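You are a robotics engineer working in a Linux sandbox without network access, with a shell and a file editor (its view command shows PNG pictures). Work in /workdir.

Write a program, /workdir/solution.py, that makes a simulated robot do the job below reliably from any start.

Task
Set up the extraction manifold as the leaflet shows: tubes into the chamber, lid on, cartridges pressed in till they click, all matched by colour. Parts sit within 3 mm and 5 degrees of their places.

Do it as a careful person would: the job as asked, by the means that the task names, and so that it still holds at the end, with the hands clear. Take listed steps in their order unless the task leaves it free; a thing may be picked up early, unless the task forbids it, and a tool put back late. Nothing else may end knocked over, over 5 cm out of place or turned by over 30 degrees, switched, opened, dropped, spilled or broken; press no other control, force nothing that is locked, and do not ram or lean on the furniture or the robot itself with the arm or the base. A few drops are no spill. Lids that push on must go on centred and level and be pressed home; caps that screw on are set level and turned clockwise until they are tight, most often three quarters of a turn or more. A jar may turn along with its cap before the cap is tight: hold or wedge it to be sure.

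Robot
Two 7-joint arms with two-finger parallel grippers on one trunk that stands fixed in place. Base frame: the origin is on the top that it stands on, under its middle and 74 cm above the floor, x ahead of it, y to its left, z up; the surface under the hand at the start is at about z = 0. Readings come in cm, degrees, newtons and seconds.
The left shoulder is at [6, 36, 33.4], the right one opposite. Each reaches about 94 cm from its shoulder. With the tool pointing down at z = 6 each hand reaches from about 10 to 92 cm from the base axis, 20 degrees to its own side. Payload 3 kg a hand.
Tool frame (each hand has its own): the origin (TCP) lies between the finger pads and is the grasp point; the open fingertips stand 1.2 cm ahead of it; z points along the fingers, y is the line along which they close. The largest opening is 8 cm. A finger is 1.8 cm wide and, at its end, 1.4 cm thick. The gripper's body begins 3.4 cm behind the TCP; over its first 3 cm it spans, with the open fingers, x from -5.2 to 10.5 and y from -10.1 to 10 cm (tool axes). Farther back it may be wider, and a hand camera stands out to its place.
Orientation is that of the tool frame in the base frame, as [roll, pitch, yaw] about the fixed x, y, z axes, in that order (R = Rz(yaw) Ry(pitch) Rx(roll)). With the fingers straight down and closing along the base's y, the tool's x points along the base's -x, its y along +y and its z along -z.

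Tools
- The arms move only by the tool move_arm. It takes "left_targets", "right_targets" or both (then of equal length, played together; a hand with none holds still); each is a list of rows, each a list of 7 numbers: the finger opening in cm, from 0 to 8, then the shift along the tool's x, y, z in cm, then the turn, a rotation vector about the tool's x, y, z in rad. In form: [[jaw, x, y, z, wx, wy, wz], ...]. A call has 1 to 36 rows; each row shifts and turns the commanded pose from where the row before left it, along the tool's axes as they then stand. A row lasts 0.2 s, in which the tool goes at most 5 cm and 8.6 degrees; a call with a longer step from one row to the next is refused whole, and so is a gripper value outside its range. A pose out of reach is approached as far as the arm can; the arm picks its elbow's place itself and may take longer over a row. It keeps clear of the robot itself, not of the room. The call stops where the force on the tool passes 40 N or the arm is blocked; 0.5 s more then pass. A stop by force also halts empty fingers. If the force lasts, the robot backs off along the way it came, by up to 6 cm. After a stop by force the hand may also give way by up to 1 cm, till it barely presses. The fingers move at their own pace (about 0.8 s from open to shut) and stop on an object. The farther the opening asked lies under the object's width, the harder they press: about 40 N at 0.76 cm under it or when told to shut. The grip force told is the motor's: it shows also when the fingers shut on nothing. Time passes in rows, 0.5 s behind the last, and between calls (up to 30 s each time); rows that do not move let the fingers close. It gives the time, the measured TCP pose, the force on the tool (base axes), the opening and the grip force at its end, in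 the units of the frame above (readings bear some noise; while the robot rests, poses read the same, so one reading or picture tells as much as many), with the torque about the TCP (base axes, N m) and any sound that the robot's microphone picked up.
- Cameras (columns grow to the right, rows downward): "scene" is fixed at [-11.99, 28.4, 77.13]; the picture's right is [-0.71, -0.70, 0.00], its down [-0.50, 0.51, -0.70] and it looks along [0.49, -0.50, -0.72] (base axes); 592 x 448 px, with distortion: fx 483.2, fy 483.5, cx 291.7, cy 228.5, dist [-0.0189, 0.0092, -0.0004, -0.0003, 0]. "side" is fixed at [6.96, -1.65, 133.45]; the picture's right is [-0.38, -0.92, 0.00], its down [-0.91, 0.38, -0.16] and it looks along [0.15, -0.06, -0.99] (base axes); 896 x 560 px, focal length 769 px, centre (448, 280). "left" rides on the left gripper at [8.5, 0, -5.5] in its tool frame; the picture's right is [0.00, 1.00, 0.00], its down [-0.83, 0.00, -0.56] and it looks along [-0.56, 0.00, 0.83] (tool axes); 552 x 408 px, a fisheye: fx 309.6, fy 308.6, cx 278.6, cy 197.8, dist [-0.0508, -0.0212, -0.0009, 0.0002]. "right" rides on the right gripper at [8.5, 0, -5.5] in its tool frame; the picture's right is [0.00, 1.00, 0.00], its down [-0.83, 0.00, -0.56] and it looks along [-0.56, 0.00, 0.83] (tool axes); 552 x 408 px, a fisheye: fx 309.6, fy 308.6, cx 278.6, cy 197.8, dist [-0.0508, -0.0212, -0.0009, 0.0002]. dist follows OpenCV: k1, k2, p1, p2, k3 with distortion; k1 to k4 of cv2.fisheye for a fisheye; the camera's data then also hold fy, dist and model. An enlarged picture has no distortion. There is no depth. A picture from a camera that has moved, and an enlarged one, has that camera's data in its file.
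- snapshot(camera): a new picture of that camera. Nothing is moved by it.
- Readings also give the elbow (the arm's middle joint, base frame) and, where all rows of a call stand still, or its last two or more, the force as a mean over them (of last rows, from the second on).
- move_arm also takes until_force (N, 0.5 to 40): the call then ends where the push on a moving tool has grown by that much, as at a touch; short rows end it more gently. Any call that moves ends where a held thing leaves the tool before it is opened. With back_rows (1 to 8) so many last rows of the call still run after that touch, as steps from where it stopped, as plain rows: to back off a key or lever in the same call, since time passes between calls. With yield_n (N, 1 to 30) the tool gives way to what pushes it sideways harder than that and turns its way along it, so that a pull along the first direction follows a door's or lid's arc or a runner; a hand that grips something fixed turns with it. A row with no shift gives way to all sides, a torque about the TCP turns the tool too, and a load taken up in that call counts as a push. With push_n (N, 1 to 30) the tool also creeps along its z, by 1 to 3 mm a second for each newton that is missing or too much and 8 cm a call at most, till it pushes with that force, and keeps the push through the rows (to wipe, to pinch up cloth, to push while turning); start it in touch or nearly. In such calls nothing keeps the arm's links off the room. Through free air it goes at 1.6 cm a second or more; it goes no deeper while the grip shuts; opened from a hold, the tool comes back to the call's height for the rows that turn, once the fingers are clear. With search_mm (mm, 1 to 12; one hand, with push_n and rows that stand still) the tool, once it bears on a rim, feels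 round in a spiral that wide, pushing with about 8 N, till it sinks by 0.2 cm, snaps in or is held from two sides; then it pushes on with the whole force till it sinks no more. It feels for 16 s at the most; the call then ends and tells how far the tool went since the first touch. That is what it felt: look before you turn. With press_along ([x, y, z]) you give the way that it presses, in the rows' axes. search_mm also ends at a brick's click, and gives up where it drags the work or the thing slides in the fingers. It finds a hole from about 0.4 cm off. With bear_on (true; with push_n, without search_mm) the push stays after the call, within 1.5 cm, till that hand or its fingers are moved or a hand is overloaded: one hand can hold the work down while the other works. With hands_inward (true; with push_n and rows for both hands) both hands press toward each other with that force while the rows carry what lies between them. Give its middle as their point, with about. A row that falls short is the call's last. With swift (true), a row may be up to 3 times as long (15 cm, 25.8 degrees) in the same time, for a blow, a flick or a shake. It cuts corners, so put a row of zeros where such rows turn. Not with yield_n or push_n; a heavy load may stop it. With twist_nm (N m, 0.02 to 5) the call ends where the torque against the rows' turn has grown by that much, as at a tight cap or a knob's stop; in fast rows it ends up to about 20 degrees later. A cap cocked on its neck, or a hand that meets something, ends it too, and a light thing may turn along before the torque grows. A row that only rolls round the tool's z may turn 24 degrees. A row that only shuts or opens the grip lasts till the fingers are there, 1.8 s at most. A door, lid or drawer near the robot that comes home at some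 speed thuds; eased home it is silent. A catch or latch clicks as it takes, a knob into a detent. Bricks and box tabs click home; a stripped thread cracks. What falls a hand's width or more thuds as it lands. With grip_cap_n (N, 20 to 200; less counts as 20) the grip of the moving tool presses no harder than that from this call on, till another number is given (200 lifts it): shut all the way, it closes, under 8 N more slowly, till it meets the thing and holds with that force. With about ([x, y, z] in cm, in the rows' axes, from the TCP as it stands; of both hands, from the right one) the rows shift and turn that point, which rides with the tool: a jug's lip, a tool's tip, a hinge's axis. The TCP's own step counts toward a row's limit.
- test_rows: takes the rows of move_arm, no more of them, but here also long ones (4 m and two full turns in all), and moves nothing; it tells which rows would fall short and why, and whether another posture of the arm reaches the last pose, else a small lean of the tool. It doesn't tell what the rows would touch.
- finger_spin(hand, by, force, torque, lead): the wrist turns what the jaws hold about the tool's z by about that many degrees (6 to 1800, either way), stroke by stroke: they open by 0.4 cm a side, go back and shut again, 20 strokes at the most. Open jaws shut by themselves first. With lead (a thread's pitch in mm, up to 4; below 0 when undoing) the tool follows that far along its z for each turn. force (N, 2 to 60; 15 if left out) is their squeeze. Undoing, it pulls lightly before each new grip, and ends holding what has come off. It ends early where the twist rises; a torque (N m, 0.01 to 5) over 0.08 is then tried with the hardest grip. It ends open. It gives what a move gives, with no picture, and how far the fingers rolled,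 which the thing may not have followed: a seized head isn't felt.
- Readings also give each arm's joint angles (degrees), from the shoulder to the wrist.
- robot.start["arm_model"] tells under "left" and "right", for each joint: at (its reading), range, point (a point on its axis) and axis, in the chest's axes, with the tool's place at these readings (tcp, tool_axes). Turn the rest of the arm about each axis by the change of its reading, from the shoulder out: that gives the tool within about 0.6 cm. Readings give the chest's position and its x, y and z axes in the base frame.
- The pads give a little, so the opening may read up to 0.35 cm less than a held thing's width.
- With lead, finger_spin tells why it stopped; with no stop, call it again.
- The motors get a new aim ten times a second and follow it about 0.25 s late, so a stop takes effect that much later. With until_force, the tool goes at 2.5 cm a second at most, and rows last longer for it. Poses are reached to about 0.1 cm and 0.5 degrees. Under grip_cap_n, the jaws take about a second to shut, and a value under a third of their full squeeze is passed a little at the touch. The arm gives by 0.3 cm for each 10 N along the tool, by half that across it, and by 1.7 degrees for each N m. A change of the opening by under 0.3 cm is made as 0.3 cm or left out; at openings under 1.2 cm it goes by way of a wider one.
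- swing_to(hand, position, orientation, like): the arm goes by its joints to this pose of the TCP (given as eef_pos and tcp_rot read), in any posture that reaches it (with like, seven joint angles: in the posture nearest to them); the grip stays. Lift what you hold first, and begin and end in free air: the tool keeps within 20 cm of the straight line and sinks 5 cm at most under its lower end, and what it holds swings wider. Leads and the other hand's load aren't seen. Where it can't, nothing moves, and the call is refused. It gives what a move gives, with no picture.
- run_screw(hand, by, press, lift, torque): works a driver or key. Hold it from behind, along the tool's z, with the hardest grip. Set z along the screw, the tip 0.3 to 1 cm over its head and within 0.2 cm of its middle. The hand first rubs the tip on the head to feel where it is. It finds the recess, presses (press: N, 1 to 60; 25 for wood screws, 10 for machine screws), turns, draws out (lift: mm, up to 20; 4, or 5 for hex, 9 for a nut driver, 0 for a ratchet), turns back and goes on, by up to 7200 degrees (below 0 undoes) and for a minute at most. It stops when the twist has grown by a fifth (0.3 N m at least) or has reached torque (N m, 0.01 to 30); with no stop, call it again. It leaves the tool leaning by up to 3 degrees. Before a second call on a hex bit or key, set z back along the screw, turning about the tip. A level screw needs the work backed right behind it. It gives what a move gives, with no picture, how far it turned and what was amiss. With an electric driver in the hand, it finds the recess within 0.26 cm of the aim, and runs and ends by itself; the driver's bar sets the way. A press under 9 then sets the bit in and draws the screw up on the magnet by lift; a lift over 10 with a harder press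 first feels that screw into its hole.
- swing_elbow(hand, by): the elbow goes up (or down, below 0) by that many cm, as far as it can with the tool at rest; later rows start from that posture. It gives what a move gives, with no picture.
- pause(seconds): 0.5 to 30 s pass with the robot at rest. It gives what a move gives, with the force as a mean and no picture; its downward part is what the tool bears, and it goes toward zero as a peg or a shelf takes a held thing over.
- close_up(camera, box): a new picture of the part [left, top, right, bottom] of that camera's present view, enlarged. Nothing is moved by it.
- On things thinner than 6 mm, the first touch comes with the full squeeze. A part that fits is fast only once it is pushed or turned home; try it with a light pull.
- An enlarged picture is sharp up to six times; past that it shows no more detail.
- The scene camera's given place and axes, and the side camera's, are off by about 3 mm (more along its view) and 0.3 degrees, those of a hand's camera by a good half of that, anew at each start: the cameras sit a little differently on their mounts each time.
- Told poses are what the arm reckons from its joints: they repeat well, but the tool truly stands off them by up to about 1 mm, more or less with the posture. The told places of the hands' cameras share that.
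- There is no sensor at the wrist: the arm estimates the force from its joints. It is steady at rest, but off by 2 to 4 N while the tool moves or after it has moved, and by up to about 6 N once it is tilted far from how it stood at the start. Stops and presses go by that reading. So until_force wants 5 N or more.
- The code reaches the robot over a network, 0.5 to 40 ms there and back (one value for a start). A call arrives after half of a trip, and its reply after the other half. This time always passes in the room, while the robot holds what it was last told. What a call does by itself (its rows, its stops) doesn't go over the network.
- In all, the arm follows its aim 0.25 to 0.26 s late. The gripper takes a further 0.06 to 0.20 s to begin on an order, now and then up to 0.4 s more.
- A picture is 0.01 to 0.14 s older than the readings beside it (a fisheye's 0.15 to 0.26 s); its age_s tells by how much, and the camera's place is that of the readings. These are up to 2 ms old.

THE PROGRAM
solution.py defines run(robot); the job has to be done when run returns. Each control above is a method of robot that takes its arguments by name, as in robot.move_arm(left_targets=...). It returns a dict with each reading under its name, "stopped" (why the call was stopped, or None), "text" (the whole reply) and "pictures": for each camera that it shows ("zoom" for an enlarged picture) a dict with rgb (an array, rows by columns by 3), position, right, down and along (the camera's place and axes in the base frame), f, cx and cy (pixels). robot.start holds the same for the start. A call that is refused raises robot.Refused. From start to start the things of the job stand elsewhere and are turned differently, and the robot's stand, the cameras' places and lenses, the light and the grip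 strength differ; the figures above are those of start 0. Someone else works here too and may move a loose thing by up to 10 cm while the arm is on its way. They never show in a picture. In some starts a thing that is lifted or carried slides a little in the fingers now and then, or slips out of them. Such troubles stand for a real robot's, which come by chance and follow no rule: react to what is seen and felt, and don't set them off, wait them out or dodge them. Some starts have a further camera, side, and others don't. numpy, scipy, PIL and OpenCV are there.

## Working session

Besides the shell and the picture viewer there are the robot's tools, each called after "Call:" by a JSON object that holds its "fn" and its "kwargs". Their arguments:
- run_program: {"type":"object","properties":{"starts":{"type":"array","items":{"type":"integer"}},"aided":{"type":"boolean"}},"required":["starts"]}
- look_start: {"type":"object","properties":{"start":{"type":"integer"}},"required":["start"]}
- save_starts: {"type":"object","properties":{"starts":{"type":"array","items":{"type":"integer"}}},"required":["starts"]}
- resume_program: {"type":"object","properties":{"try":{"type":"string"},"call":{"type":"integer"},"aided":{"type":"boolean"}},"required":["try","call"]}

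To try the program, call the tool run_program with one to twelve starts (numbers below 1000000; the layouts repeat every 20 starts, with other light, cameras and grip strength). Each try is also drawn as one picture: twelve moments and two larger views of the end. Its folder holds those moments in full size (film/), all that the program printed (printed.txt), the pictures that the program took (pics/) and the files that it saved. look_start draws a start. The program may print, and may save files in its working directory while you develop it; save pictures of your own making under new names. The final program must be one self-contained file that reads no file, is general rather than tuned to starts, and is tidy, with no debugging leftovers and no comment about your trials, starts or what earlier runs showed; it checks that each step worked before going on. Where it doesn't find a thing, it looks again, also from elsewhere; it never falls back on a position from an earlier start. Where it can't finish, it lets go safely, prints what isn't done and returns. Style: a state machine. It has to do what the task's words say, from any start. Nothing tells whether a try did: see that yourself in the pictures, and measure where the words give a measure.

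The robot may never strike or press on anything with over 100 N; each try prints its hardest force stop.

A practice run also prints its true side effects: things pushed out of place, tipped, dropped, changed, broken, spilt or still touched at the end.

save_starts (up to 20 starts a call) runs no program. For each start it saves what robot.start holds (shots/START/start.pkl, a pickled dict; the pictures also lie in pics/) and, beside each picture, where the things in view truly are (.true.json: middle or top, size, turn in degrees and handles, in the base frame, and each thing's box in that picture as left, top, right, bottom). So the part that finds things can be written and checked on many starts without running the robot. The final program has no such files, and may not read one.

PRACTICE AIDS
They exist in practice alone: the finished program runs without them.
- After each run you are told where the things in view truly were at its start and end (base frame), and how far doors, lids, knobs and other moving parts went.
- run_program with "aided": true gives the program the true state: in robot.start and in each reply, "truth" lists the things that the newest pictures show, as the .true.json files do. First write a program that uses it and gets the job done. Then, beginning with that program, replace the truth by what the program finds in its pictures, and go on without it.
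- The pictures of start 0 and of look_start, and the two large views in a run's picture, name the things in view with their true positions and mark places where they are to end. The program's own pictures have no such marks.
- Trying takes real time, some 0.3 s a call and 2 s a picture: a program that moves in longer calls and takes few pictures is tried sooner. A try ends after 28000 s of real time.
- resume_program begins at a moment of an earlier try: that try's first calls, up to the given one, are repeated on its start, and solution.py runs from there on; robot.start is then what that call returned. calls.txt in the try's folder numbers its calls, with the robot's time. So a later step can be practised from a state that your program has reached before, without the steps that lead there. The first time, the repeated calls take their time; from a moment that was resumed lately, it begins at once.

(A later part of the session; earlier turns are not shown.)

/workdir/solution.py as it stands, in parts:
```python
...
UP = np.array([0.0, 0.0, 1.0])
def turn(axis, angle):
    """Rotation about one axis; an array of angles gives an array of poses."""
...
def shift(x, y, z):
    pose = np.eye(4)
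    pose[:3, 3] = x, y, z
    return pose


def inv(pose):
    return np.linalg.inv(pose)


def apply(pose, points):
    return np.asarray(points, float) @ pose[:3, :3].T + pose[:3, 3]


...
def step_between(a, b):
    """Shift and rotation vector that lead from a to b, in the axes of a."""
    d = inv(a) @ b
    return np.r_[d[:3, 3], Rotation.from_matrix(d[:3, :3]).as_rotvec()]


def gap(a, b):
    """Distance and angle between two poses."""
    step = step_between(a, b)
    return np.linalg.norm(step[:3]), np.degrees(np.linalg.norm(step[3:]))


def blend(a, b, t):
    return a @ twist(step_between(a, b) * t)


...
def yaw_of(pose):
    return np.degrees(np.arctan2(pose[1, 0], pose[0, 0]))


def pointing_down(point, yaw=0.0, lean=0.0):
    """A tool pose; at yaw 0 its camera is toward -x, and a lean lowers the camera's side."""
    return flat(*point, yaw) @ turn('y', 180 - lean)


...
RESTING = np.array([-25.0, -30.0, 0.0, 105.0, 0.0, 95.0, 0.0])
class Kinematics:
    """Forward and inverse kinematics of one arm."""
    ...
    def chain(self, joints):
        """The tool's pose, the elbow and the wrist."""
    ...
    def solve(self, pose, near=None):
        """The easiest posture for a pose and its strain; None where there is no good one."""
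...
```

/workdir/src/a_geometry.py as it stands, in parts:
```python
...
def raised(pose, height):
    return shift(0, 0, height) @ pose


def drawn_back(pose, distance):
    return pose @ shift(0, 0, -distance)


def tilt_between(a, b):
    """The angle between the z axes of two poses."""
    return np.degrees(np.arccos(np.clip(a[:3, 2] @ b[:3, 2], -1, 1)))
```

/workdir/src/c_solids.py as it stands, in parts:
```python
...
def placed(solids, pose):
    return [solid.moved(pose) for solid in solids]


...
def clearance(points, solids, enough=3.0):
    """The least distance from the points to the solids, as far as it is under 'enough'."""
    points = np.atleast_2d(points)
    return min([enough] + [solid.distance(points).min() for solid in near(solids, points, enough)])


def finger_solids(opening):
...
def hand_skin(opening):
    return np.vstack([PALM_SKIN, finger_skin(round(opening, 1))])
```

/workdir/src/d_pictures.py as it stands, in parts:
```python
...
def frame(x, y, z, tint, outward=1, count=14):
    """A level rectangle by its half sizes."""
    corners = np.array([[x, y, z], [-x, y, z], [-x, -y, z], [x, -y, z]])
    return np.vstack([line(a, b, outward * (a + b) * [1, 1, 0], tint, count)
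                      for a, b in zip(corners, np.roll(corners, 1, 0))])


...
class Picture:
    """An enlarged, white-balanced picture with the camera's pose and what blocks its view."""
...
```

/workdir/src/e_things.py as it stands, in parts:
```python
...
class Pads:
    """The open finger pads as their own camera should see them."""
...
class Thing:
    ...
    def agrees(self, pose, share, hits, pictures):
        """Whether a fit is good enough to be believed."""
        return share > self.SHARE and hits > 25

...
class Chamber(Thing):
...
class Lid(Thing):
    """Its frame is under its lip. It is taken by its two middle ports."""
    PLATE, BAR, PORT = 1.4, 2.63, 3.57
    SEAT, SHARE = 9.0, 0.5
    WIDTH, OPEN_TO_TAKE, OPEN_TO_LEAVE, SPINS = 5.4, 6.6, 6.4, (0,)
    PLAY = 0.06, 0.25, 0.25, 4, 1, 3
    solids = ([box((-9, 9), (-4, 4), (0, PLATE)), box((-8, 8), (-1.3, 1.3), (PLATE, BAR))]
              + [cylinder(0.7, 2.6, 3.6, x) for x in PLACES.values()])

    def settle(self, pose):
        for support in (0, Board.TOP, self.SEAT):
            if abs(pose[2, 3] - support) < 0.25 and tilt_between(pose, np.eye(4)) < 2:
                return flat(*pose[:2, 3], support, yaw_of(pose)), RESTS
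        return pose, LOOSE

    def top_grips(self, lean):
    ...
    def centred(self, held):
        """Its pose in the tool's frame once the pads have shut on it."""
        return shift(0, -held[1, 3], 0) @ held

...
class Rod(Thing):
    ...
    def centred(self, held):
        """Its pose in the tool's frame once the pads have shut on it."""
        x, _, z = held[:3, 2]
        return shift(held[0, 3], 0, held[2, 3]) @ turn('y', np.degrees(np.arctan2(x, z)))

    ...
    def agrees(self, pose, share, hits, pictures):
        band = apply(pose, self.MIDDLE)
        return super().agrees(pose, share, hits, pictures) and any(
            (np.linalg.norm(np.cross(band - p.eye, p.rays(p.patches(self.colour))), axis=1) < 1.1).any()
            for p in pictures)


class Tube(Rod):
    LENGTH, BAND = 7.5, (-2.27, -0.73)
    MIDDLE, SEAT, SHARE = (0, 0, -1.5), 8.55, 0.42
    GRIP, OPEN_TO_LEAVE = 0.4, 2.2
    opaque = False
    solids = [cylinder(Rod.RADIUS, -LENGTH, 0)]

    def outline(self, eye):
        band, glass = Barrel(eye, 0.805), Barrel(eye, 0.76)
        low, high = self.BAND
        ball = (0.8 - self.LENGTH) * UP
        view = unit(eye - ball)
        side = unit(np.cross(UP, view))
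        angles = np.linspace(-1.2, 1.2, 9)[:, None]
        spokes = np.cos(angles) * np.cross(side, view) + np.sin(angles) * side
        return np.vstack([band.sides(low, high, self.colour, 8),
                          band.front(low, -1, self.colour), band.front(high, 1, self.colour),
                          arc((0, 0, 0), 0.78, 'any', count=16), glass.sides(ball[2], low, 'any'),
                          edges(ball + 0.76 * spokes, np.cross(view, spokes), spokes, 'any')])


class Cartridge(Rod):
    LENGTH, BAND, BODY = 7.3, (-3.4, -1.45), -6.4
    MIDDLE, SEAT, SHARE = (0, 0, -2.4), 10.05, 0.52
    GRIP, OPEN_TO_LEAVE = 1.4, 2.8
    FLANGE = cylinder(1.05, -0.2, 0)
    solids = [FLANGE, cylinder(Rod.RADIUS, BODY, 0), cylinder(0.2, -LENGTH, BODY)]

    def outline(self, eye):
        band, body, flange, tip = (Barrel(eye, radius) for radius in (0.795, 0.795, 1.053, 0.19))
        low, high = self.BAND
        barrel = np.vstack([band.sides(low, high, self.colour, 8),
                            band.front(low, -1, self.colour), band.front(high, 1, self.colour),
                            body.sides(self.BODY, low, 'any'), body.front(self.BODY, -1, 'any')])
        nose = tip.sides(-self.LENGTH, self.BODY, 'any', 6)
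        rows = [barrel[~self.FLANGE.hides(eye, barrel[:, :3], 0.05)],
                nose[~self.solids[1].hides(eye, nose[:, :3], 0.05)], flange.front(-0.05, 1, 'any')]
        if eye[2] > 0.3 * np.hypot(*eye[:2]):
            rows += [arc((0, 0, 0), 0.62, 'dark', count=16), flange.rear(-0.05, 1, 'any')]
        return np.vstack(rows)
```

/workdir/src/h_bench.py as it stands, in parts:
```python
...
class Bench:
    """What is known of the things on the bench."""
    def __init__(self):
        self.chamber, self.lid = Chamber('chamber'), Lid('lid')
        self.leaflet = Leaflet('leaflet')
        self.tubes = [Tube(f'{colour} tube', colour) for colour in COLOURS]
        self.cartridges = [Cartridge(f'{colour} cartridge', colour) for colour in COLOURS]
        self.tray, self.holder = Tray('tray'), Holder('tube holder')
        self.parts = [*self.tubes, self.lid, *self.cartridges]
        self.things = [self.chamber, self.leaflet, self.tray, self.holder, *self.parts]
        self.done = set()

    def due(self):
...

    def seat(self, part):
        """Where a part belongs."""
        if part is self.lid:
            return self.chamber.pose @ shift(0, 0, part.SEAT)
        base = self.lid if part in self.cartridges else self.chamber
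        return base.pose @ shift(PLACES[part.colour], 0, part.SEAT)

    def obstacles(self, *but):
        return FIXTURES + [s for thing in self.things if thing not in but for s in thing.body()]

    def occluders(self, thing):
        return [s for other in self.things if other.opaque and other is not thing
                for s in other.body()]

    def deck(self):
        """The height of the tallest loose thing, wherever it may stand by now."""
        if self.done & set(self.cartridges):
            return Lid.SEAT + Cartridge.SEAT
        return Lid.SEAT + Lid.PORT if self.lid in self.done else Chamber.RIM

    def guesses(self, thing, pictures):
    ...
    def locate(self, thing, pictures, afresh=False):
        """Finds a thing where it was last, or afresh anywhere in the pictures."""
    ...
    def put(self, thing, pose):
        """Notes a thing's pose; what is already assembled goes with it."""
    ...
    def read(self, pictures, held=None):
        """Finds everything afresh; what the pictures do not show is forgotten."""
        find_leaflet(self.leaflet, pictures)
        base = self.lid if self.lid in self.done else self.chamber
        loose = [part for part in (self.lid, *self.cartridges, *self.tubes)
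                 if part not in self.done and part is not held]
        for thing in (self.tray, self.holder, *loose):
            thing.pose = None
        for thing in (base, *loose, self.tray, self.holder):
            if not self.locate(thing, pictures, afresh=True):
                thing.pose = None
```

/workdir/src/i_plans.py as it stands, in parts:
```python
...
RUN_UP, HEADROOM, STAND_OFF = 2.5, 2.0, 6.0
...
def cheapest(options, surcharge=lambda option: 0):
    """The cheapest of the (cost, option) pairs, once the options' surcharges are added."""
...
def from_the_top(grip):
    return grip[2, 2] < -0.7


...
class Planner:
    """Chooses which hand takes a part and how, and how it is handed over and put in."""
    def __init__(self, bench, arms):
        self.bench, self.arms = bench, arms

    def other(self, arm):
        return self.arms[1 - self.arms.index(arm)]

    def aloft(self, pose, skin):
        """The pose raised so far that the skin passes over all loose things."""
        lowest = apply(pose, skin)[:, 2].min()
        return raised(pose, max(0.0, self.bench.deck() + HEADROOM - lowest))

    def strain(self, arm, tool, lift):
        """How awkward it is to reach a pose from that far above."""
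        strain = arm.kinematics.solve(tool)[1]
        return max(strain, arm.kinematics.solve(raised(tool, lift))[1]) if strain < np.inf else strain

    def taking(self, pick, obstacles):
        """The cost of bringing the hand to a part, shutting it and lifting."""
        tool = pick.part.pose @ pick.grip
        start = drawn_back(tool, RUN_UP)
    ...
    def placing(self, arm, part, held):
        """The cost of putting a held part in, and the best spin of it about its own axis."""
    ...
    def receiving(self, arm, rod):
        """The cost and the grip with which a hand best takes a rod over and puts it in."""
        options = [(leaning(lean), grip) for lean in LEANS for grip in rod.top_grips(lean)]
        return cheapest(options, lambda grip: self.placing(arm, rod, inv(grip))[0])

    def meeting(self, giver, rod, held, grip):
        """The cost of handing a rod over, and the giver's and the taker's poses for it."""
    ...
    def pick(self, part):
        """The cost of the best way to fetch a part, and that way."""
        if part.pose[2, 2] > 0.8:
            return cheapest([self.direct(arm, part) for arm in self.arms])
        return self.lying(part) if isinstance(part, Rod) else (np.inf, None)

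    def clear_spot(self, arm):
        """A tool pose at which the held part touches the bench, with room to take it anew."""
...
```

```bash
cd /workdir; export OMP_NUM_THREADS=1 OPENBLAS_NUM_THREADS=1; cat > src/g_hands.py <<'E'


# --------------------------------------------------------------------------- the hands

class Trouble(Exception):
    """A step did not go as it should."""


class Arm:
    """One arm with its gripper and camera, and the part that it carries."""

    def __init__(self, robot, hand, readings):
        self.robot, self.hand, self.readings = robot, hand, readings
        self.kinematics = Kinematics(robot.start, hand)
        self.side = self.kinematics.side
        self.lens = robot.start['pictures'][hand]
        camera = shift(*self.lens['position'])
        camera[:3, :3] = np.transpose([self.lens[axis] for axis in ('right', 'down', 'along')])
        self.mount = inv(self.pose) @ camera
        self.gains = None
        self.opening, self.gripped = 8.0, 0.0
        self.part = self.held = None
        self.parked = self.still = self.calibrated = False

    @property
    def pose(self):
        pose = shift(*self.readings[self.hand + '_eef_pos'])
        angles = self.readings[self.hand + '_tcp_rot']
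        pose[:3, :3] = Rotation.from_euler('xyz', angles, degrees=True).as_matrix()
        return pose

    @property
    def joints(self):
        return np.array(self.readings[self.hand + '_joint angles'])

    @property
    def width(self):
        return self.readings[self.hand + '_grip_width']

    def body(self):
        return placed(PALM + finger_solids(self.width), self.pose)

    def skin(self):
        """Points all over the hand and its part, in the tool's frame."""
        skin = hand_skin(self.width)
        return skin if self.part is None else np.vstack([skin, apply(self.held, self.part.skin)])

    def call(self, control, **arguments):
        try:
            reply = getattr(self.robot, control)(**arguments)
        except self.robot.Refused as refusal:
            raise Trouble(f'the {self.hand} arm refused a move: {refusal}')
        self.readings.update(reply)
        self.still = control == 'pause'
        if self.part is not None:
            part = self.part
            part.pose = self.pose @ self.held
            if self.width < self.gripped - 0.7:
                self.part = part.pose = None
                raise Trouble(f'the {part.name} slipped out of the fingers')
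        return reply

    def follow(self, poses, pace=4.0, **limits):
        """Goes through the poses by 'pace' cm a row; gives the last reply."""
        rows, at = [], self.pose
        for goal in poses:
            distance, angle = gap(at, goal)
            count = int(np.ceil(max(distance / pace, angle / 8, 1)))
            stops = [blend(at, goal, i / count) for i in range(count + 1)]
            rows += [[self.opening, *step_between(a, b).tolist()] for a, b in zip(stops, stops[1:])]
            at = goal
        self.parked = False
        for first in range(0, len(rows), 36):
            reply = self.call('move_arm', **{self.hand + '_targets': rows[first:first + 36]},
                              **limits)
            if reply['stopped']:
                break
        return reply

    def swing(self, pose, posture):
        angles = Rotation.from_matrix(pose[:3, :3]).as_euler('xyz', degrees=True)
        self.call('swing_to', hand=self.hand, position=pose[:3, 3].tolist(),
                  orientation=angles.tolist(), like=posture.tolist())

    def is_at(self, pose, within=0.4):
        distance, angle = gap(self.pose, pose)
        return distance < within and angle < 3

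    def creep(self, *poses):
        """Goes slowly through poses near things, and backs off from any touch."""
        start = self.pose
        if self.follow(poses, 0.5, until_force=9)['stopped'] and not self.is_at(poses[-1], 0.25):
            gone = gap(start, self.pose)[0]
            self.follow([blend(self.pose, start, min(1.0, 1.5 / (gone + 0.01)))], 1.0)
            raise Trouble(f'the {self.hand} hand touched something on its way')
        if not self.is_at(poses[-1]):
            raise Trouble(f'the {self.hand} hand fell short')

    def press(self, depth, force, pace):
        """Goes straight down until the push has grown by the force; gives the reply."""
        return self.follow([raised(self.pose, -depth)], pace, until_force=force)

    def set_fingers(self, opening):
        self.opening = opening
        self.follow([self.pose])

    def grasp(self, part, width):
        """Shuts the fingers, which have to stop at the part's width."""
        opening = self.opening
        self.set_fingers(0.0)
        if abs(self.width - width) > 0.35:
            self.set_fingers(opening)
            raise Trouble(f'the fingers missed the {part.name}')
        self.part, self.held, self.gripped = part, inv(self.pose) @ part.pose, self.width

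    def release(self, opening):
        self.part = None
        self.set_fingers(opening)

    def window(self, points, margin):
        """The box in the fisheye picture that holds the points with a margin in cm."""
        local = apply(inv(self.pose @ self.mount), np.atleast_2d(points))
        off_axis = np.hypot(local[:, :1], local[:, 1:2]) + 1e-9
        angle = np.arctan2(off_axis, local[:, 2:])
        angle *= 1 + self.lens['dist'][0] * angle ** 2 + self.lens['dist'][1] * angle ** 4
        pixels = [self.lens['cx'], self.lens['cy']] + self.lens['f'] * angle * local[:, :2] / off_axis
        border = self.lens['f'] * margin / np.linalg.norm(local, axis=1, keepdims=True)
        low = np.clip((pixels - border).min(0), [70, 0], [420, 320])
        high = np.clip((pixels + border).max(0), low + 60, [484, 384])
        return [int(v) for v in (*low, *high)]

    def zoom(self, window):
        if not self.still:
            self.call('pause', seconds=0.5)
        return self.robot.close_up(camera=self.hand, box=window)['pictures']['zoom']

    def develop(self, data, tool):
        return Picture(data, tool @ self.mount, self.gains, placed(finger_solids(self.width), tool))

    def look(self, points, margin=1.0):
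        data = self.zoom(self.window(points, margin))
        return self.develop(data, self.pose)

    def calibrate(self):
        """Finds how the camera sits on its mount, from the sight of the open finger pads."""
        windows = [self.window(apply(self.pose, [0, y, 0.2]), 1.7) for y in (-4.4, 4.4)]
        pictures = [Picture(self.zoom(window), np.eye(4), 1) for window in windows]
        pose, share, _ = fit(Pads(self.mount), np.eye(4), pictures, [0.18] * 6)
        if share > 0.8:
            self.mount, self.calibrated = self.mount @ inv(pose), True

    def refit(self, picture):
        """Measures how the part sits in the fingers, where it may have slid."""
        part = self.part
        for reach in (0.4, 0.9):
            guess = self.pose @ part.centred(self.held)
            pose, share, hits = fit(part, guess, [picture], np.multiply(part.PLAY, reach / 0.4),
                                    reach=reach)
            if part.agrees(pose, share, hits, [picture]):
                part.pose, self.held = pose, inv(self.pose) @ pose
                return
        raise Trouble(f'the {part.name} is not seen in the fingers')
E
cat > src/j_pilot.py <<'E'


# --------------------------------------------------------------------------- travelling

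SURVEY_WINDOW = [130, 0, 426, 290]
SURVEY_ROUNDS = [(34, 90), (24, 65), (41, 110)]


class Pilot:
    """Takes the hands from place to place, over the things on the bench."""

    def __init__(self, bench, planner):
        self.bench, self.planner = bench, planner

    def rise(self, arm):
        above = self.planner.aloft(arm.pose, arm.skin())
        if not arm.is_at(above, 0.5):
            arm.follow([above], 1.5)

    def sweep(self, arm, goal, posture):
        """Follows the straight line between two postures, raised wherever it is too low."""
        skin, change = arm.skin(), posture - arm.joints
        tall = self.bench.leaflet.body() + self.planner.other(arm).body()
        distance, angle = gap(arm.pose, goal)
        count = int(np.abs(change).max() / 6) + 2 if distance > 13 or angle > 20 else 2
        path = []
        for pose in arm.kinematics.chain(arm.joints + np.linspace(0 * change, change, count))[0][1:-1]:
            pose = self.planner.aloft(pose, skin)
            lifts = (z for z in range(25) if clearance(apply(raised(pose, z), skin), tall) > 1)
            path.append(raised(pose, next(lifts, 0)))
        if arm.follow(path + [goal], 4.0 if arm.part is None else 3.0)['stopped']:
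            raise Trouble(f'the {arm.hand} arm was stopped on its way')

    def park(self, arm):
        if not arm.parked:
            self.rise(arm)
            self.sweep(arm, arm.kinematics.chain(RESTING)[0], RESTING)
            arm.parked = True

    def travel(self, arm, goal, opening=None, alone=True):
        """Takes a hand to a pose in free air, with the other out of the way unless it is needed."""
        if alone:
            self.park(self.planner.other(arm))
        self.rise(arm)
        if opening is not None and arm.part is None:
            arm.opening = opening
        posture = arm.kinematics.solve(goal, arm.joints)[0]
        if posture is not None:
            self.sweep(arm, goal, posture)
            if not arm.is_at(goal) and alone:
                high = raised(goal, 10)
                arm.follow([raised(arm.pose, 10)])
                arm.swing(high, posture)
                arm.follow([goal])
        if not arm.is_at(goal):
            self.planner.shun(arm, goal)
            raise Trouble(f'the {arm.hand} hand does not get where it is needed')

    def two_views(self, arm, hover, points, margin=1.0):
        """Pictures of the points from both sides of a pose."""
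        pictures, skin = [], hand_skin(8.0)
        for side in (1, -1):
            steps = [self.planner.aloft(hover @ shift(0, side * y, -2), skin) for y in (5, 3, 1)]
            free = (pose for pose in steps if arm.kinematics.solve(pose)[1] < 4
                    and clearance(apply(pose, skin), self.bench.leaflet.body()) > 1)
            self.travel(arm, next(free, hover), 8.0)
            pictures.append(arm.look(points, margin))
        return pictures

    def overview(self, arm, x, yaw):
        """Pictures of the bench from a row of places across it."""
        shots = []
        for y in (46, 26, 6, -14):
            pose = pointing_down((x, arm.side * y, 38), -arm.side * yaw)
            if arm.kinematics.solve(pose)[1] < 3:
                self.travel(arm, pose, 8.0)
                if not arm.calibrated and arm.part is None:
                    arm.calibrate()
                shots.append((arm.zoom(SURVEY_WINDOW), arm.pose))
        if arm.gains is None:
            pixels = np.vstack([data['rgb'].reshape(-1, 3)[::7] for data, _ in shots])
            arm.gains = 140 / np.median(pixels, 0)
        pictures = [arm.develop(*shot) for shot in shots]
        for picture, (_, tool) in zip(pictures, shots if arm.part is not None else ()):
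            picture.blockers += placed(arm.part.solids, tool @ arm.held)
        return pictures
E
cat > src/k_job.py <<'E'


# --------------------------------------------------------------------------- the job

State = enum.Enum('State', 'PREPARE SURVEY CHOOSE INSPECT FETCH SET_DOWN HAND_OVER ALIGN INSERT '
                           'CHECK RECOVER GIVE_UP FINISH END')
SETBACKS_A_PART, SETBACKS_IN_ALL = 7, 24


class Job:
    """The state machine. Each state is a method that gives the next state or raises Trouble."""

    def __init__(self, robot):
        readings = dict(robot.start)
        self.arms = [Arm(robot, hand, readings) for hand in ('right', 'left')]
        self.bench = Bench()
        self.planner = Planner(self.bench, self.arms)
        self.pilot = Pilot(self.bench, self.planner)
        self.arm = self.part = self.pick = self.spin = None
        self.pictures = []
        self.rounds = itertools.cycle(SURVEY_ROUNDS)
        self.setbacks, self.misses = collections.Counter(), collections.Counter()

    def run(self):
        state = State.PREPARE
        while state is not State.END:
            try:
                state = getattr(self, state.name.lower())()
            except Trouble as trouble:
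                print(f'{state.name.lower()}: {trouble}')
                state = self.after_trouble(state)
        left = [part.name for part in self.bench.parts if part not in self.bench.done]
        print('Not done: ' + ', '.join(left) + '.' if left else 'The manifold is set up.')

    def after_trouble(self, state):
        if state in (State.GIVE_UP, State.FINISH):
            return State(state.value + 1)
        self.setbacks[self.part] += 1
        spent = sum(self.setbacks.values()) > SETBACKS_IN_ALL
        return State.GIVE_UP if spent or self.setbacks[self.part] > SETBACKS_A_PART else State.RECOVER

    @property
    def loaded(self):
        return next((arm for arm in self.arms if arm.part is not None), None)

    def prepare(self):
        """Both hands go up and out of the way."""
        for arm in self.arms:
            arm.follow([raised(arm.pose, max(0.0, 48 - arm.pose[2, 3]))])
        for arm in sorted(self.arms, key=lambda arm: -arm.side * arm.pose[1, 3]):
            self.pilot.park(arm)
        return State.SURVEY

    def survey(self):
        """Looks over the whole bench, and again from elsewhere while something is missing."""
        bench, loaded, pictures = self.bench, self.loaded, []
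        for _ in SURVEY_ROUNDS:
            view = next(self.rounds)
            for arm in [loaded] if loaded else sorted(self.arms, key=lambda arm: arm.parked):
                pictures += self.pilot.overview(arm, *view)
            bench.read(pictures, loaded and loaded.part)
            wanted = [bench.base()] if loaded else [bench.base(), bench.leaflet, *bench.due()]
            if all(thing.pose is not None for thing in wanted):
                break
        if bench.base().pose is None:
            raise Trouble('the chamber is not found')
        return State.CHOOSE

    def choose(self):
        """Goes on with what is held, or plans the easiest part of the step that is due."""
        if self.loaded:
            self.arm = self.loaded
            if from_the_top(inv(self.arm.held)):
                return State.ALIGN
            return State.SET_DOWN if self.pick.regrip else State.HAND_OVER
        due = self.bench.due()
        if not due:
            return State.FINISH
        found = [part for part in due if part.pose is not None]
        for group in ([part for part in found if part.pose[2, 2] > 0.8], found):
            self.pick = cheapest([self.planner.pick(part) for part in group])[1]
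            if self.pick is not None:
                self.arm, self.part = self.pick.arm, self.pick.part
                return State.INSPECT
        self.part = due[0]
        raise Trouble(f'the {found[0].name} cannot be reached' if found
                      else f'the {due[0].name} is not found')

    def confirm(self, thing, pictures, within):
        """Measures a thing anew; it has to be about where it was."""
        before = apply(thing.pose, thing.MIDDLE)
        if (not self.bench.locate(thing, pictures)
                or np.linalg.norm(apply(thing.pose, thing.MIDDLE) - before) > within):
            raise Trouble(f'the {thing.name} is not where it was')

    def inspect(self):
        """Measures the part from close by, and for a lying one also what lies round it."""
        bench, part = self.bench, self.part
        lying = not from_the_top(self.pick.grip)
        hover = self.planner.aloft(drawn_back(part.pose @ self.pick.grip, RUN_UP), hand_skin(8.0))
        self.pictures = self.pilot.two_views(self.arm, hover, apply(part.pose, part.skin),
                                             4.0 if lying else 1.5)
        self.confirm(part, self.pictures, 1.0)
        if lying:
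            for thing in (bench.tray, *bench.due()):
                if thing is not part and thing.pose is not None:
                    bench.locate(thing, self.pictures)
            self.pick = self.planner.pick(part)[1]
            if self.pick is None:
                raise Trouble(f'the {part.name} cannot be reached')
            self.arm = self.pick.arm
        return State.FETCH

    def fetch(self):
        """Comes down on the part, looks once more, takes it and lifts it."""
        arm, part, grip, opening, width, _ = self.pick
        start = raised(drawn_back(part.pose @ grip, RUN_UP), 1.0)
        self.pilot.travel(arm, self.planner.aloft(start, hand_skin(opening)), opening)
        arm.creep(start)
        picture = arm.look(apply(part.pose, part.skin))
        self.confirm(part, [picture], 0.6)
        self.confirm(part, self.pictures + [picture], 0.6)
        tool = part.pose @ grip
        try:
            arm.creep(drawn_back(tool, RUN_UP), tool)
            arm.grasp(part, width)
        except Trouble:
            self.planner.shun(arm, tool)
            raise
        if isinstance(part, Cartridge) and self.bench.misfit(part)[0] < 1.0:
            return State.INSERT
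        arm.follow([raised(arm.pose, 3.0)], 0.6)
        self.pilot.rise(arm)
        return State.CHOOSE

    def set_down(self):
        """Lays what is held on a clear part of the bench."""
        arm = self.loaded
        tool = self.planner.clear_spot(arm)
        if tool is None:
            raise Trouble(f'there is no room to put the {arm.part.name} down')
        self.pilot.travel(arm, self.planner.aloft(tool, arm.skin()))
        arm.creep(raised(tool, 1.2))
        arm.press(1.8, 5, 0.1)
        arm.release(min(8.0, arm.width + 1.4))
        arm.creep(raised(arm.pose, 3.0))
        self.misses[self.part] += 1
        if self.misses[self.part] > 4:
            raise Trouble(f'no good grip on the {self.part.name} is found')
        return State.CHOOSE

    def hand_over(self):
        """The other hand takes the rod from the top, as it has to be held to go in."""
        giver, taker, rod = self.arm, self.planner.other(self.arm), self.part
        grip = self.planner.receiving(taker, rod)[1]
        poses = None if grip is None else self.planner.meeting(giver, rod, giver.held, grip)[1]
        if poses is None or self.setbacks[rod] % 3 == 2:
            return State.SET_DOWN
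        giving, taking = poses
        grip = inv(giving @ giver.held) @ taking
        self.pilot.travel(giver, giving)
        self.pilot.travel(taker, drawn_back(taking, STAND_OFF), rod.OPEN_TO_TAKE, alone=False)
        pictures = []
        for arm, other, back in ((giver, taker, None), (taker, giver, None), (taker, giver, 3.2)):
            if back is not None:
                self.measure_offered(rod, pictures, rod.PLAY)
                taker.creep(drawn_back(rod.pose @ grip, back))
            pictures.append(arm.look(apply(rod.pose, rod.skin)))
            pictures[-1].blockers += other.body()
        self.measure_offered(rod, pictures[1:], (0.15, 0.15, 0.15, 1, 1, 1))
        taker.creep(drawn_back(rod.pose @ grip, RUN_UP), rod.pose @ grip)
        taker.grasp(rod, rod.WIDTH)
        giver.release(rod.OPEN_TO_TAKE)
        giver.follow([drawn_back(giver.pose, STAND_OFF)], 1.0)
        return State.CHOOSE

    def measure_offered(self, rod, pictures, slack):
        pose, share, hits = fit(rod, rod.pose, pictures, np.maximum(slack, 0.15), reach=0.7)
        if not rod.agrees(pose, share, hits, pictures):
            raise Trouble(f'the {rod.name} is not seen in the other hand')
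        rod.pose = pose

    def aim(self, height):
        """The tool's pose that holds the part this high over its seat."""
        seat = self.bench.seat(self.part)
        return raised(seat @ turn('z', self.spin) @ inv(self.arm.held), height)

    def sight(self, within):
        """Measures the held part and the manifold in one picture."""
        arm, part, base = self.arm, self.part, self.bench.base()
        picture = arm.look(np.vstack([apply(thing.pose, thing.skin) for thing in (part, base)]))
        arm.refit(picture)
        self.confirm(base, [picture], within)

    def align(self):
        """Carries the part to the manifold and lines it up just over its seat."""
        arm, part = self.arm, self.part
        self.spin = self.planner.placing(arm, part, arm.held)[1]
        if self.spin is None:
            return State.SET_DOWN
        self.pilot.travel(arm, self.planner.aloft(self.aim(part.VANTAGE), arm.skin()))
        self.sight(1.0)
        arm.creep(self.aim(arm.part.pose[2, 3] - self.bench.seat(part)[2, 3]), self.aim(part.POISE))
        for _ in range(3):
            if part is self.bench.lid:
                arm.refit(arm.look(apply(part.pose, part.skin)))
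            else:
                self.sight(0.4)
            foot = apply(inv(self.bench.seat(part)) @ part.pose, part.FOOT)
            if np.hypot(*foot[:2]) < part.TOLERANCE and self.bench.misfit(part)[1] < 1.2:
                break
            arm.creep(self.aim(part.POISE + 0.3), self.aim(part.POISE))
        return State.INSERT

    def height(self):
        return self.part.pose[2, 3] - self.bench.seat(self.part)[2, 3]

    def insert(self):
        """Feels the part into its seat, presses it home, lets go and draws the hand off."""
        arm, part = self.arm, self.part
        seated = self.press_cartridge() if isinstance(part, Cartridge) else self.lower_part()
        if not seated:
            arm.follow([raised(arm.pose, 1.0)], 0.5)
            self.misses[part] += 1
            if self.misses[part] % 3 == 0:
                raise Trouble(f'the {part.name} does not go in')
            return State.ALIGN
        arm.release(part.OPEN_TO_LEAVE)
        arm.creep(raised(arm.pose, 3.5))
        return State.CHECK

    def lower_part(self):
        """Lowers a tube or the lid until it bears; the lid is then pressed down."""
        arm = self.arm
        if not arm.press(self.height() + 0.7, 6, 0.2)['stopped'] or self.height() > 0.4:
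            return False
        if self.part is self.bench.lid:
            arm.press(1.2, 22, 0.07)
        return self.height() < (0.22 if self.part is self.bench.lid else 0.4)

    def press_cartridge(self):
        """Finds the port with the tip and presses till it clicks; False where the tip stays out."""
        arm, part = self.arm, self.part
        replies = [arm.press(self.height() + 0.3, 6, 0.07)]
        if self.height() > part.ENTERED:
            down = inv(arm.pose)[:3, :3] @ -UP
            replies.append(arm.follow([arm.pose] * 3, push_n=20, search_mm=3.5,
                                      press_along=down.tolist()))
            if self.height() > part.ENTERED:
                return False
        for force in (27, 34):
            replies.append(arm.press(self.height() + 1.5, force, 0.07))
            if any('snap' in str(reply.get('heard')) for reply in replies):
                break
        return True

    def check(self):
        """Looks whether the part sits in its place now that the hand has let go."""
        bench, arm, part = self.bench, self.arm, self.part
        base = bench.base()
        self.pilot.rise(arm)
        hover = raised(arm.pose, bench.seat(part)[2, 3] + 5 - arm.pose[2, 3])
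        points = np.vstack([apply(thing.pose, thing.skin) for thing in (part, base)])
        pictures = self.pilot.two_views(arm, hover, points)
        if part is not bench.lid:
            self.confirm(base, pictures, 1.0)
        pose, share, hits = fit(part, part.pose, pictures, (0.3, 0.3, 0.3, 3, 3, 1),
                                bench.occluders(part))
        part.pose = pose
        distance, tilt = bench.misfit(part)
        if not part.agrees(pose, share, hits, pictures) or distance > 0.35 or tilt > 5:
            raise Trouble(f'the {part.name} does not sit in its place')
        bench.done.add(part)
        bench.put(part, pose if part is bench.lid else bench.seat(part))
        return State.CHOOSE

    def recover(self):
        """Draws the hands clear, so that the bench can be looked over again."""
        for arm in sorted(self.arms, key=lambda arm: arm.part is not None):
            if not arm.parked:
                if arm.part is None:
                    arm.follow([drawn_back(arm.pose, 3.5)], 1.0)
                self.pilot.rise(arm)
        return State.SURVEY

    def give_up(self):
        self.recover()
        if self.loaded:
            self.set_down()
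        return State.FINISH

    def finish(self):
        for arm in self.arms:
            if arm.part is None:
                self.pilot.park(arm)
        return State.END


def run(robot):
    Job(robot).run()
E
python3 - <<'E'
p='src/e_things.py';s=open(p).read()
s=s.replace("    PLAY = 0.06, 0.25, 0.25, 4, 1, 3\n","    PLAY = 0.06, 0.25, 0.25, 4, 1, 3\n    VANTAGE, POISE, FOOT, TOLERANCE = 10.5, 1.6, (0, 0, 0), 0.07\n")
s=s.replace("    GRIP, OPEN_TO_LEAVE = 0.4, 2.2\n","    GRIP, OPEN_TO_LEAVE = 0.4, 2.2\n    VANTAGE, POISE, FOOT, TOLERANCE = 10.5, 4.6, (0, 0, -LENGTH), 0.12\n")
s=s.replace("    GRIP, OPEN_TO_LEAVE = 1.4, 2.8\n","    GRIP, OPEN_TO_LEAVE = 1.4, 2.8\n    VANTAGE, POISE, FOOT, TOLERANCE = 4.0, 1.35, (0, 0, -LENGTH), 0.06\n    ENTERED = 0.72\n")
open(p,'w').write(s)

p='src/h_bench.py';s=open(p).read()
s=s.replace('''    def seat(self, part):''','''    def base(self):
        """What shows where the manifold stands."""
        return self.lid if self.lid in self.done else self.chamber

    def seat(self, part):''')
s=s.replace('''    def obstacles(self, *but):''','''    def misfit(self, part):
        """How far a part's middle is from its place, and by how much it leans."""
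        seat = self.seat(part)
        offset = apply(part.pose, part.MIDDLE) - apply(seat, part.MIDDLE)
        return np.linalg.norm(offset), tilt_between(part.pose, seat)

    def obstacles(self, *but):''')
s=s.replace('''        base = self.lid if self.lid in self.done else self.chamber
        loose''','''        loose''').replace("for thing in (base, *loose,","for thing in (self.base(), *loose,")
s=s.replace('''        if self.done & set(self.cartridges):
            return Lid.SEAT + Cartridge.SEAT
        return Lid.SEAT + Lid.PORT if self.lid in self.done else Chamber.RIM
''','''        if self.placed & set(self.cartridges):
            return Lid.SEAT + Cartridge.SEAT
        return Lid.SEAT + Lid.PORT if self.lid in self.placed else Chamber.RIM
''')
s=s.replace("        self.done = set()\n","        self.placed, self.done = set(), set()\n")
open(p,'w').write(s)

p='src/k_job.py';s=open(p).read()
s=s.replace("        arm.release(part.OPEN_TO_LEAVE)\n","        arm.release(part.OPEN_TO_LEAVE)\n        self.bench.placed.add(part)\n")
open(p,'w').write(s)

p='src/i_plans.py';s=open(p).read()
s=s.replace('''        self.bench, self.arms = bench, arms

''','''        self.bench, self.arms = bench, arms
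        self.shunned = []

    def shun(self, arm, tool):
        """Notes a pose that went badly, so that others are preferred."""
        self.shunned.append((arm, tool))

''')
s=s.replace('''        strain = arm.kinematics.solve(tool)[1]
        return max(strain, arm.kinematics.solve(raised(tool, lift))[1]) if strain < np.inf else strain
''','''        strain = arm.kinematics.solve(tool)[1]
        if strain < np.inf:
            strain = max(strain, arm.kinematics.solve(raised(tool, lift))[1])
        return strain + sum(3.0 for other, pose in self.shunned if other is arm
                            and np.hypot(*(pose - tool)[:2, 3]) < 2 and gap(pose, tool)[1] < 12)
''')
open(p,'w').write(s)
E
cat > dev/hooks.py <<'E'


# ---- DEV HOOKS
import pickle, time, os
np.set_printoptions(precision=2, suppress=True, linewidth=200)
_LOG = open('log.txt', 'w'); _T0 = time.time(); _D = dict(n=0, job=None, truth={}, calls=0)
def _log(*a): print(*a, file=_LOG, flush=True)
def _pp(T): return f"[{T[0,3]:.2f} {T[1,3]:.2f} {T[2,3]:.2f}|z {T[0,2]:.3f} {T[1,2]:.3f} {T[2,2]:.2f}|yaw {yaw_of(T):.1f}]"
_TN = {Tube: ('collection tube', (0, 0, -3.75)), Cartridge: ('extraction cartridge', (0, 0, -3.65)), Lid: ('manifold lid', (0, 0, 1.8)), Chamber: ('manifold chamber', (1.75, 0, 4.8))}
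def _truth(thing, pose):
    if type(thing) not in _TN: return ''
    name, m = _TN[type(thing)]; c = apply(pose, m); v = _D['truth'].get(name)
    if not v: return ''
    x = min(v, key=lambda x: np.linalg.norm(c - x['centre']))
    return f"ERR {c - x['centre']} tilt {tilt_between(pose, np.eye(4)):.1f}/{x['tilt']}"
_call = Arm.call
def _hcall(self, control, **k):
    f = getattr(self.robot, control)
    class P:
        Refused = self.robot.Refused
    def g(**k):
        r = f(**k); _D['calls'] += 1
        if control != 'pause':
            rows = k.get(self.hand + '_targets', [])
            _log(f"   #{_D['calls']} t{r['clock']:.0f} {self.hand[0]} {control if control!='move_arm' else ''} n{len(rows)}", {a: b for a, b in k.items() if 'targets' not in a} or '', np.array(r[self.hand + '_eef_pos']), 'F', r[self.hand + '_ft_force'], 'w', r[self.hand + '_grip_width'], (r['stopped'] or '')[:110], r.get('heard') or '')
        return r
    robot = self.robot; self.robot = P(); setattr(self.robot, control, g)
    try: return _call(self, control, **k)
    finally: self.robot = robot
Arm.call = _hcall
def _hzoom(self, window):
    if not self.still: self.call('pause', seconds=0.5)
    r = self.robot.close_up(camera=self.hand, box=window); _D['calls'] += 1
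    if r.get('truth'):
        _D['truth'] = {}
        for x in r['truth']: _D['truth'].setdefault(x['name'], []).append(x)
    z = dict(r['pictures']['zoom']); z['n'] = _D['calls']; z['truth'] = r.get('truth')
    return z
Arm.zoom = _hzoom
_pinit = Picture.__init__
def _hpinit(self, data, *a, **k):
    _pinit(self, data, *a, **k); self.n = data['n']; self.data = data; self.gains = a[1]
Picture.__init__ = _hpinit
def _save(p):
    if not os.path.exists(f'p{p.n}.pkl'):
        pickle.dump(dict(jpg=cv2.imencode('.jpg', p.data['rgb'], [cv2.IMWRITE_JPEG_QUALITY, 97, cv2.IMWRITE_JPEG_SAMPLING_FACTOR, cv2.IMWRITE_JPEG_SAMPLING_FACTOR_444])[1], data={a: p.data[a] for a in ('f', 'cx', 'cy', 'truth')}, pose=p.pose, gains=p.gains, blockers=[(s.pose, s.half, s.radius) for s in p.blockers]), open(f'p{p.n}.pkl', 'wb'))
_fit = fit; _FITS = []
def fit(thing, guess, pictures, slack, solids=(), reach=0.5):
    r = _fit(thing, guess, pictures, slack, solids, reach)
    for p in pictures: _save(p)
    if not _D.get('quiet'):
        name = getattr(thing, 'name', 'pads'); d = gap(guess, r[0])
        _log(f"  fit{len(_FITS)} {name} p{[p.n for p in pictures]} share {r[1]:.2f} hits {r[2]:.0f} moved {d[0]:.2f}/{d[1]:.1f}", _pp(r[0]), _truth(thing, r[0]))
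        _FITS.append(dict(name=name, guess=guess, pics=[p.n for p in pictures], slack=slack, solids=[(s.pose, s.half, s.radius) for s in solids], reach=reach, result=r, state=_D.get('state'), tool={a.hand: a.pose for a in _D['job'].arms}))
        pickle.dump(_FITS, open('fits.pkl', 'wb'))
    return r
_read = Bench.read
def _hread(self, pictures, *a):
    _D['quiet'] = True; t = time.time(); _read(self, pictures, *a); _D['quiet'] = False
    _log(f'  read {[p.n for p in pictures]} {time.time()-t:.0f}s')
    for th in self.things: _log('    ', th.name, None if th.pose is None else _pp(th.pose))
Bench.read = _hread
def _wrap(name):
    f = getattr(Job, name)
    def g(self):
        _D['job'] = self; _D['state'] = name
        _log(f"== {name.upper()} {getattr(self.part, 'name', '')} #{_D['calls']} real {time.time()-_T0:.0f}")
        try: r = f(self)
        except Trouble as e: _log('!! TROUBLE', name, e); raise
        if r in (State.INSPECT, State.FETCH):
            k = self.pick; m = inv(k.grip)[:3, 2]
            _log(f"  pick {k.part.name} {k.arm.hand} tilt {np.degrees(np.arctan2(-m[0], -m[2])):.0f} depth {-k.grip[2,3]:.1f} open {k.opening} regrip {k.regrip}", _pp(k.part.pose @ k.grip))
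        return r
    setattr(Job, name, g)
for _s in list(State)[:-1]: _wrap(_s.name.lower())
_height = Job.height
def _hheight(self):
    h = _height(self); _log(f'  height {h:.2f}'); return h
Job.height = _hheight
E
cat > build.sh <<'E'
#!/bin/bash
cd /workdir
if [ "$1" = final ]; then cat src/*.py > /tmp/sol.py; else cat src/*.py dev/hooks.py > /tmp/sol.py; fi
(cd /tmp && python3 -c "import sol") && cp /tmp/sol.py solution.py && echo built $(wc -l < solution.py)
E
chmod +x build.sh; ./build.sh; python3 -m pyflakes solution.py 2>&1 | head
```

```text
built 1782
python3.13: No module named pyflakes
```

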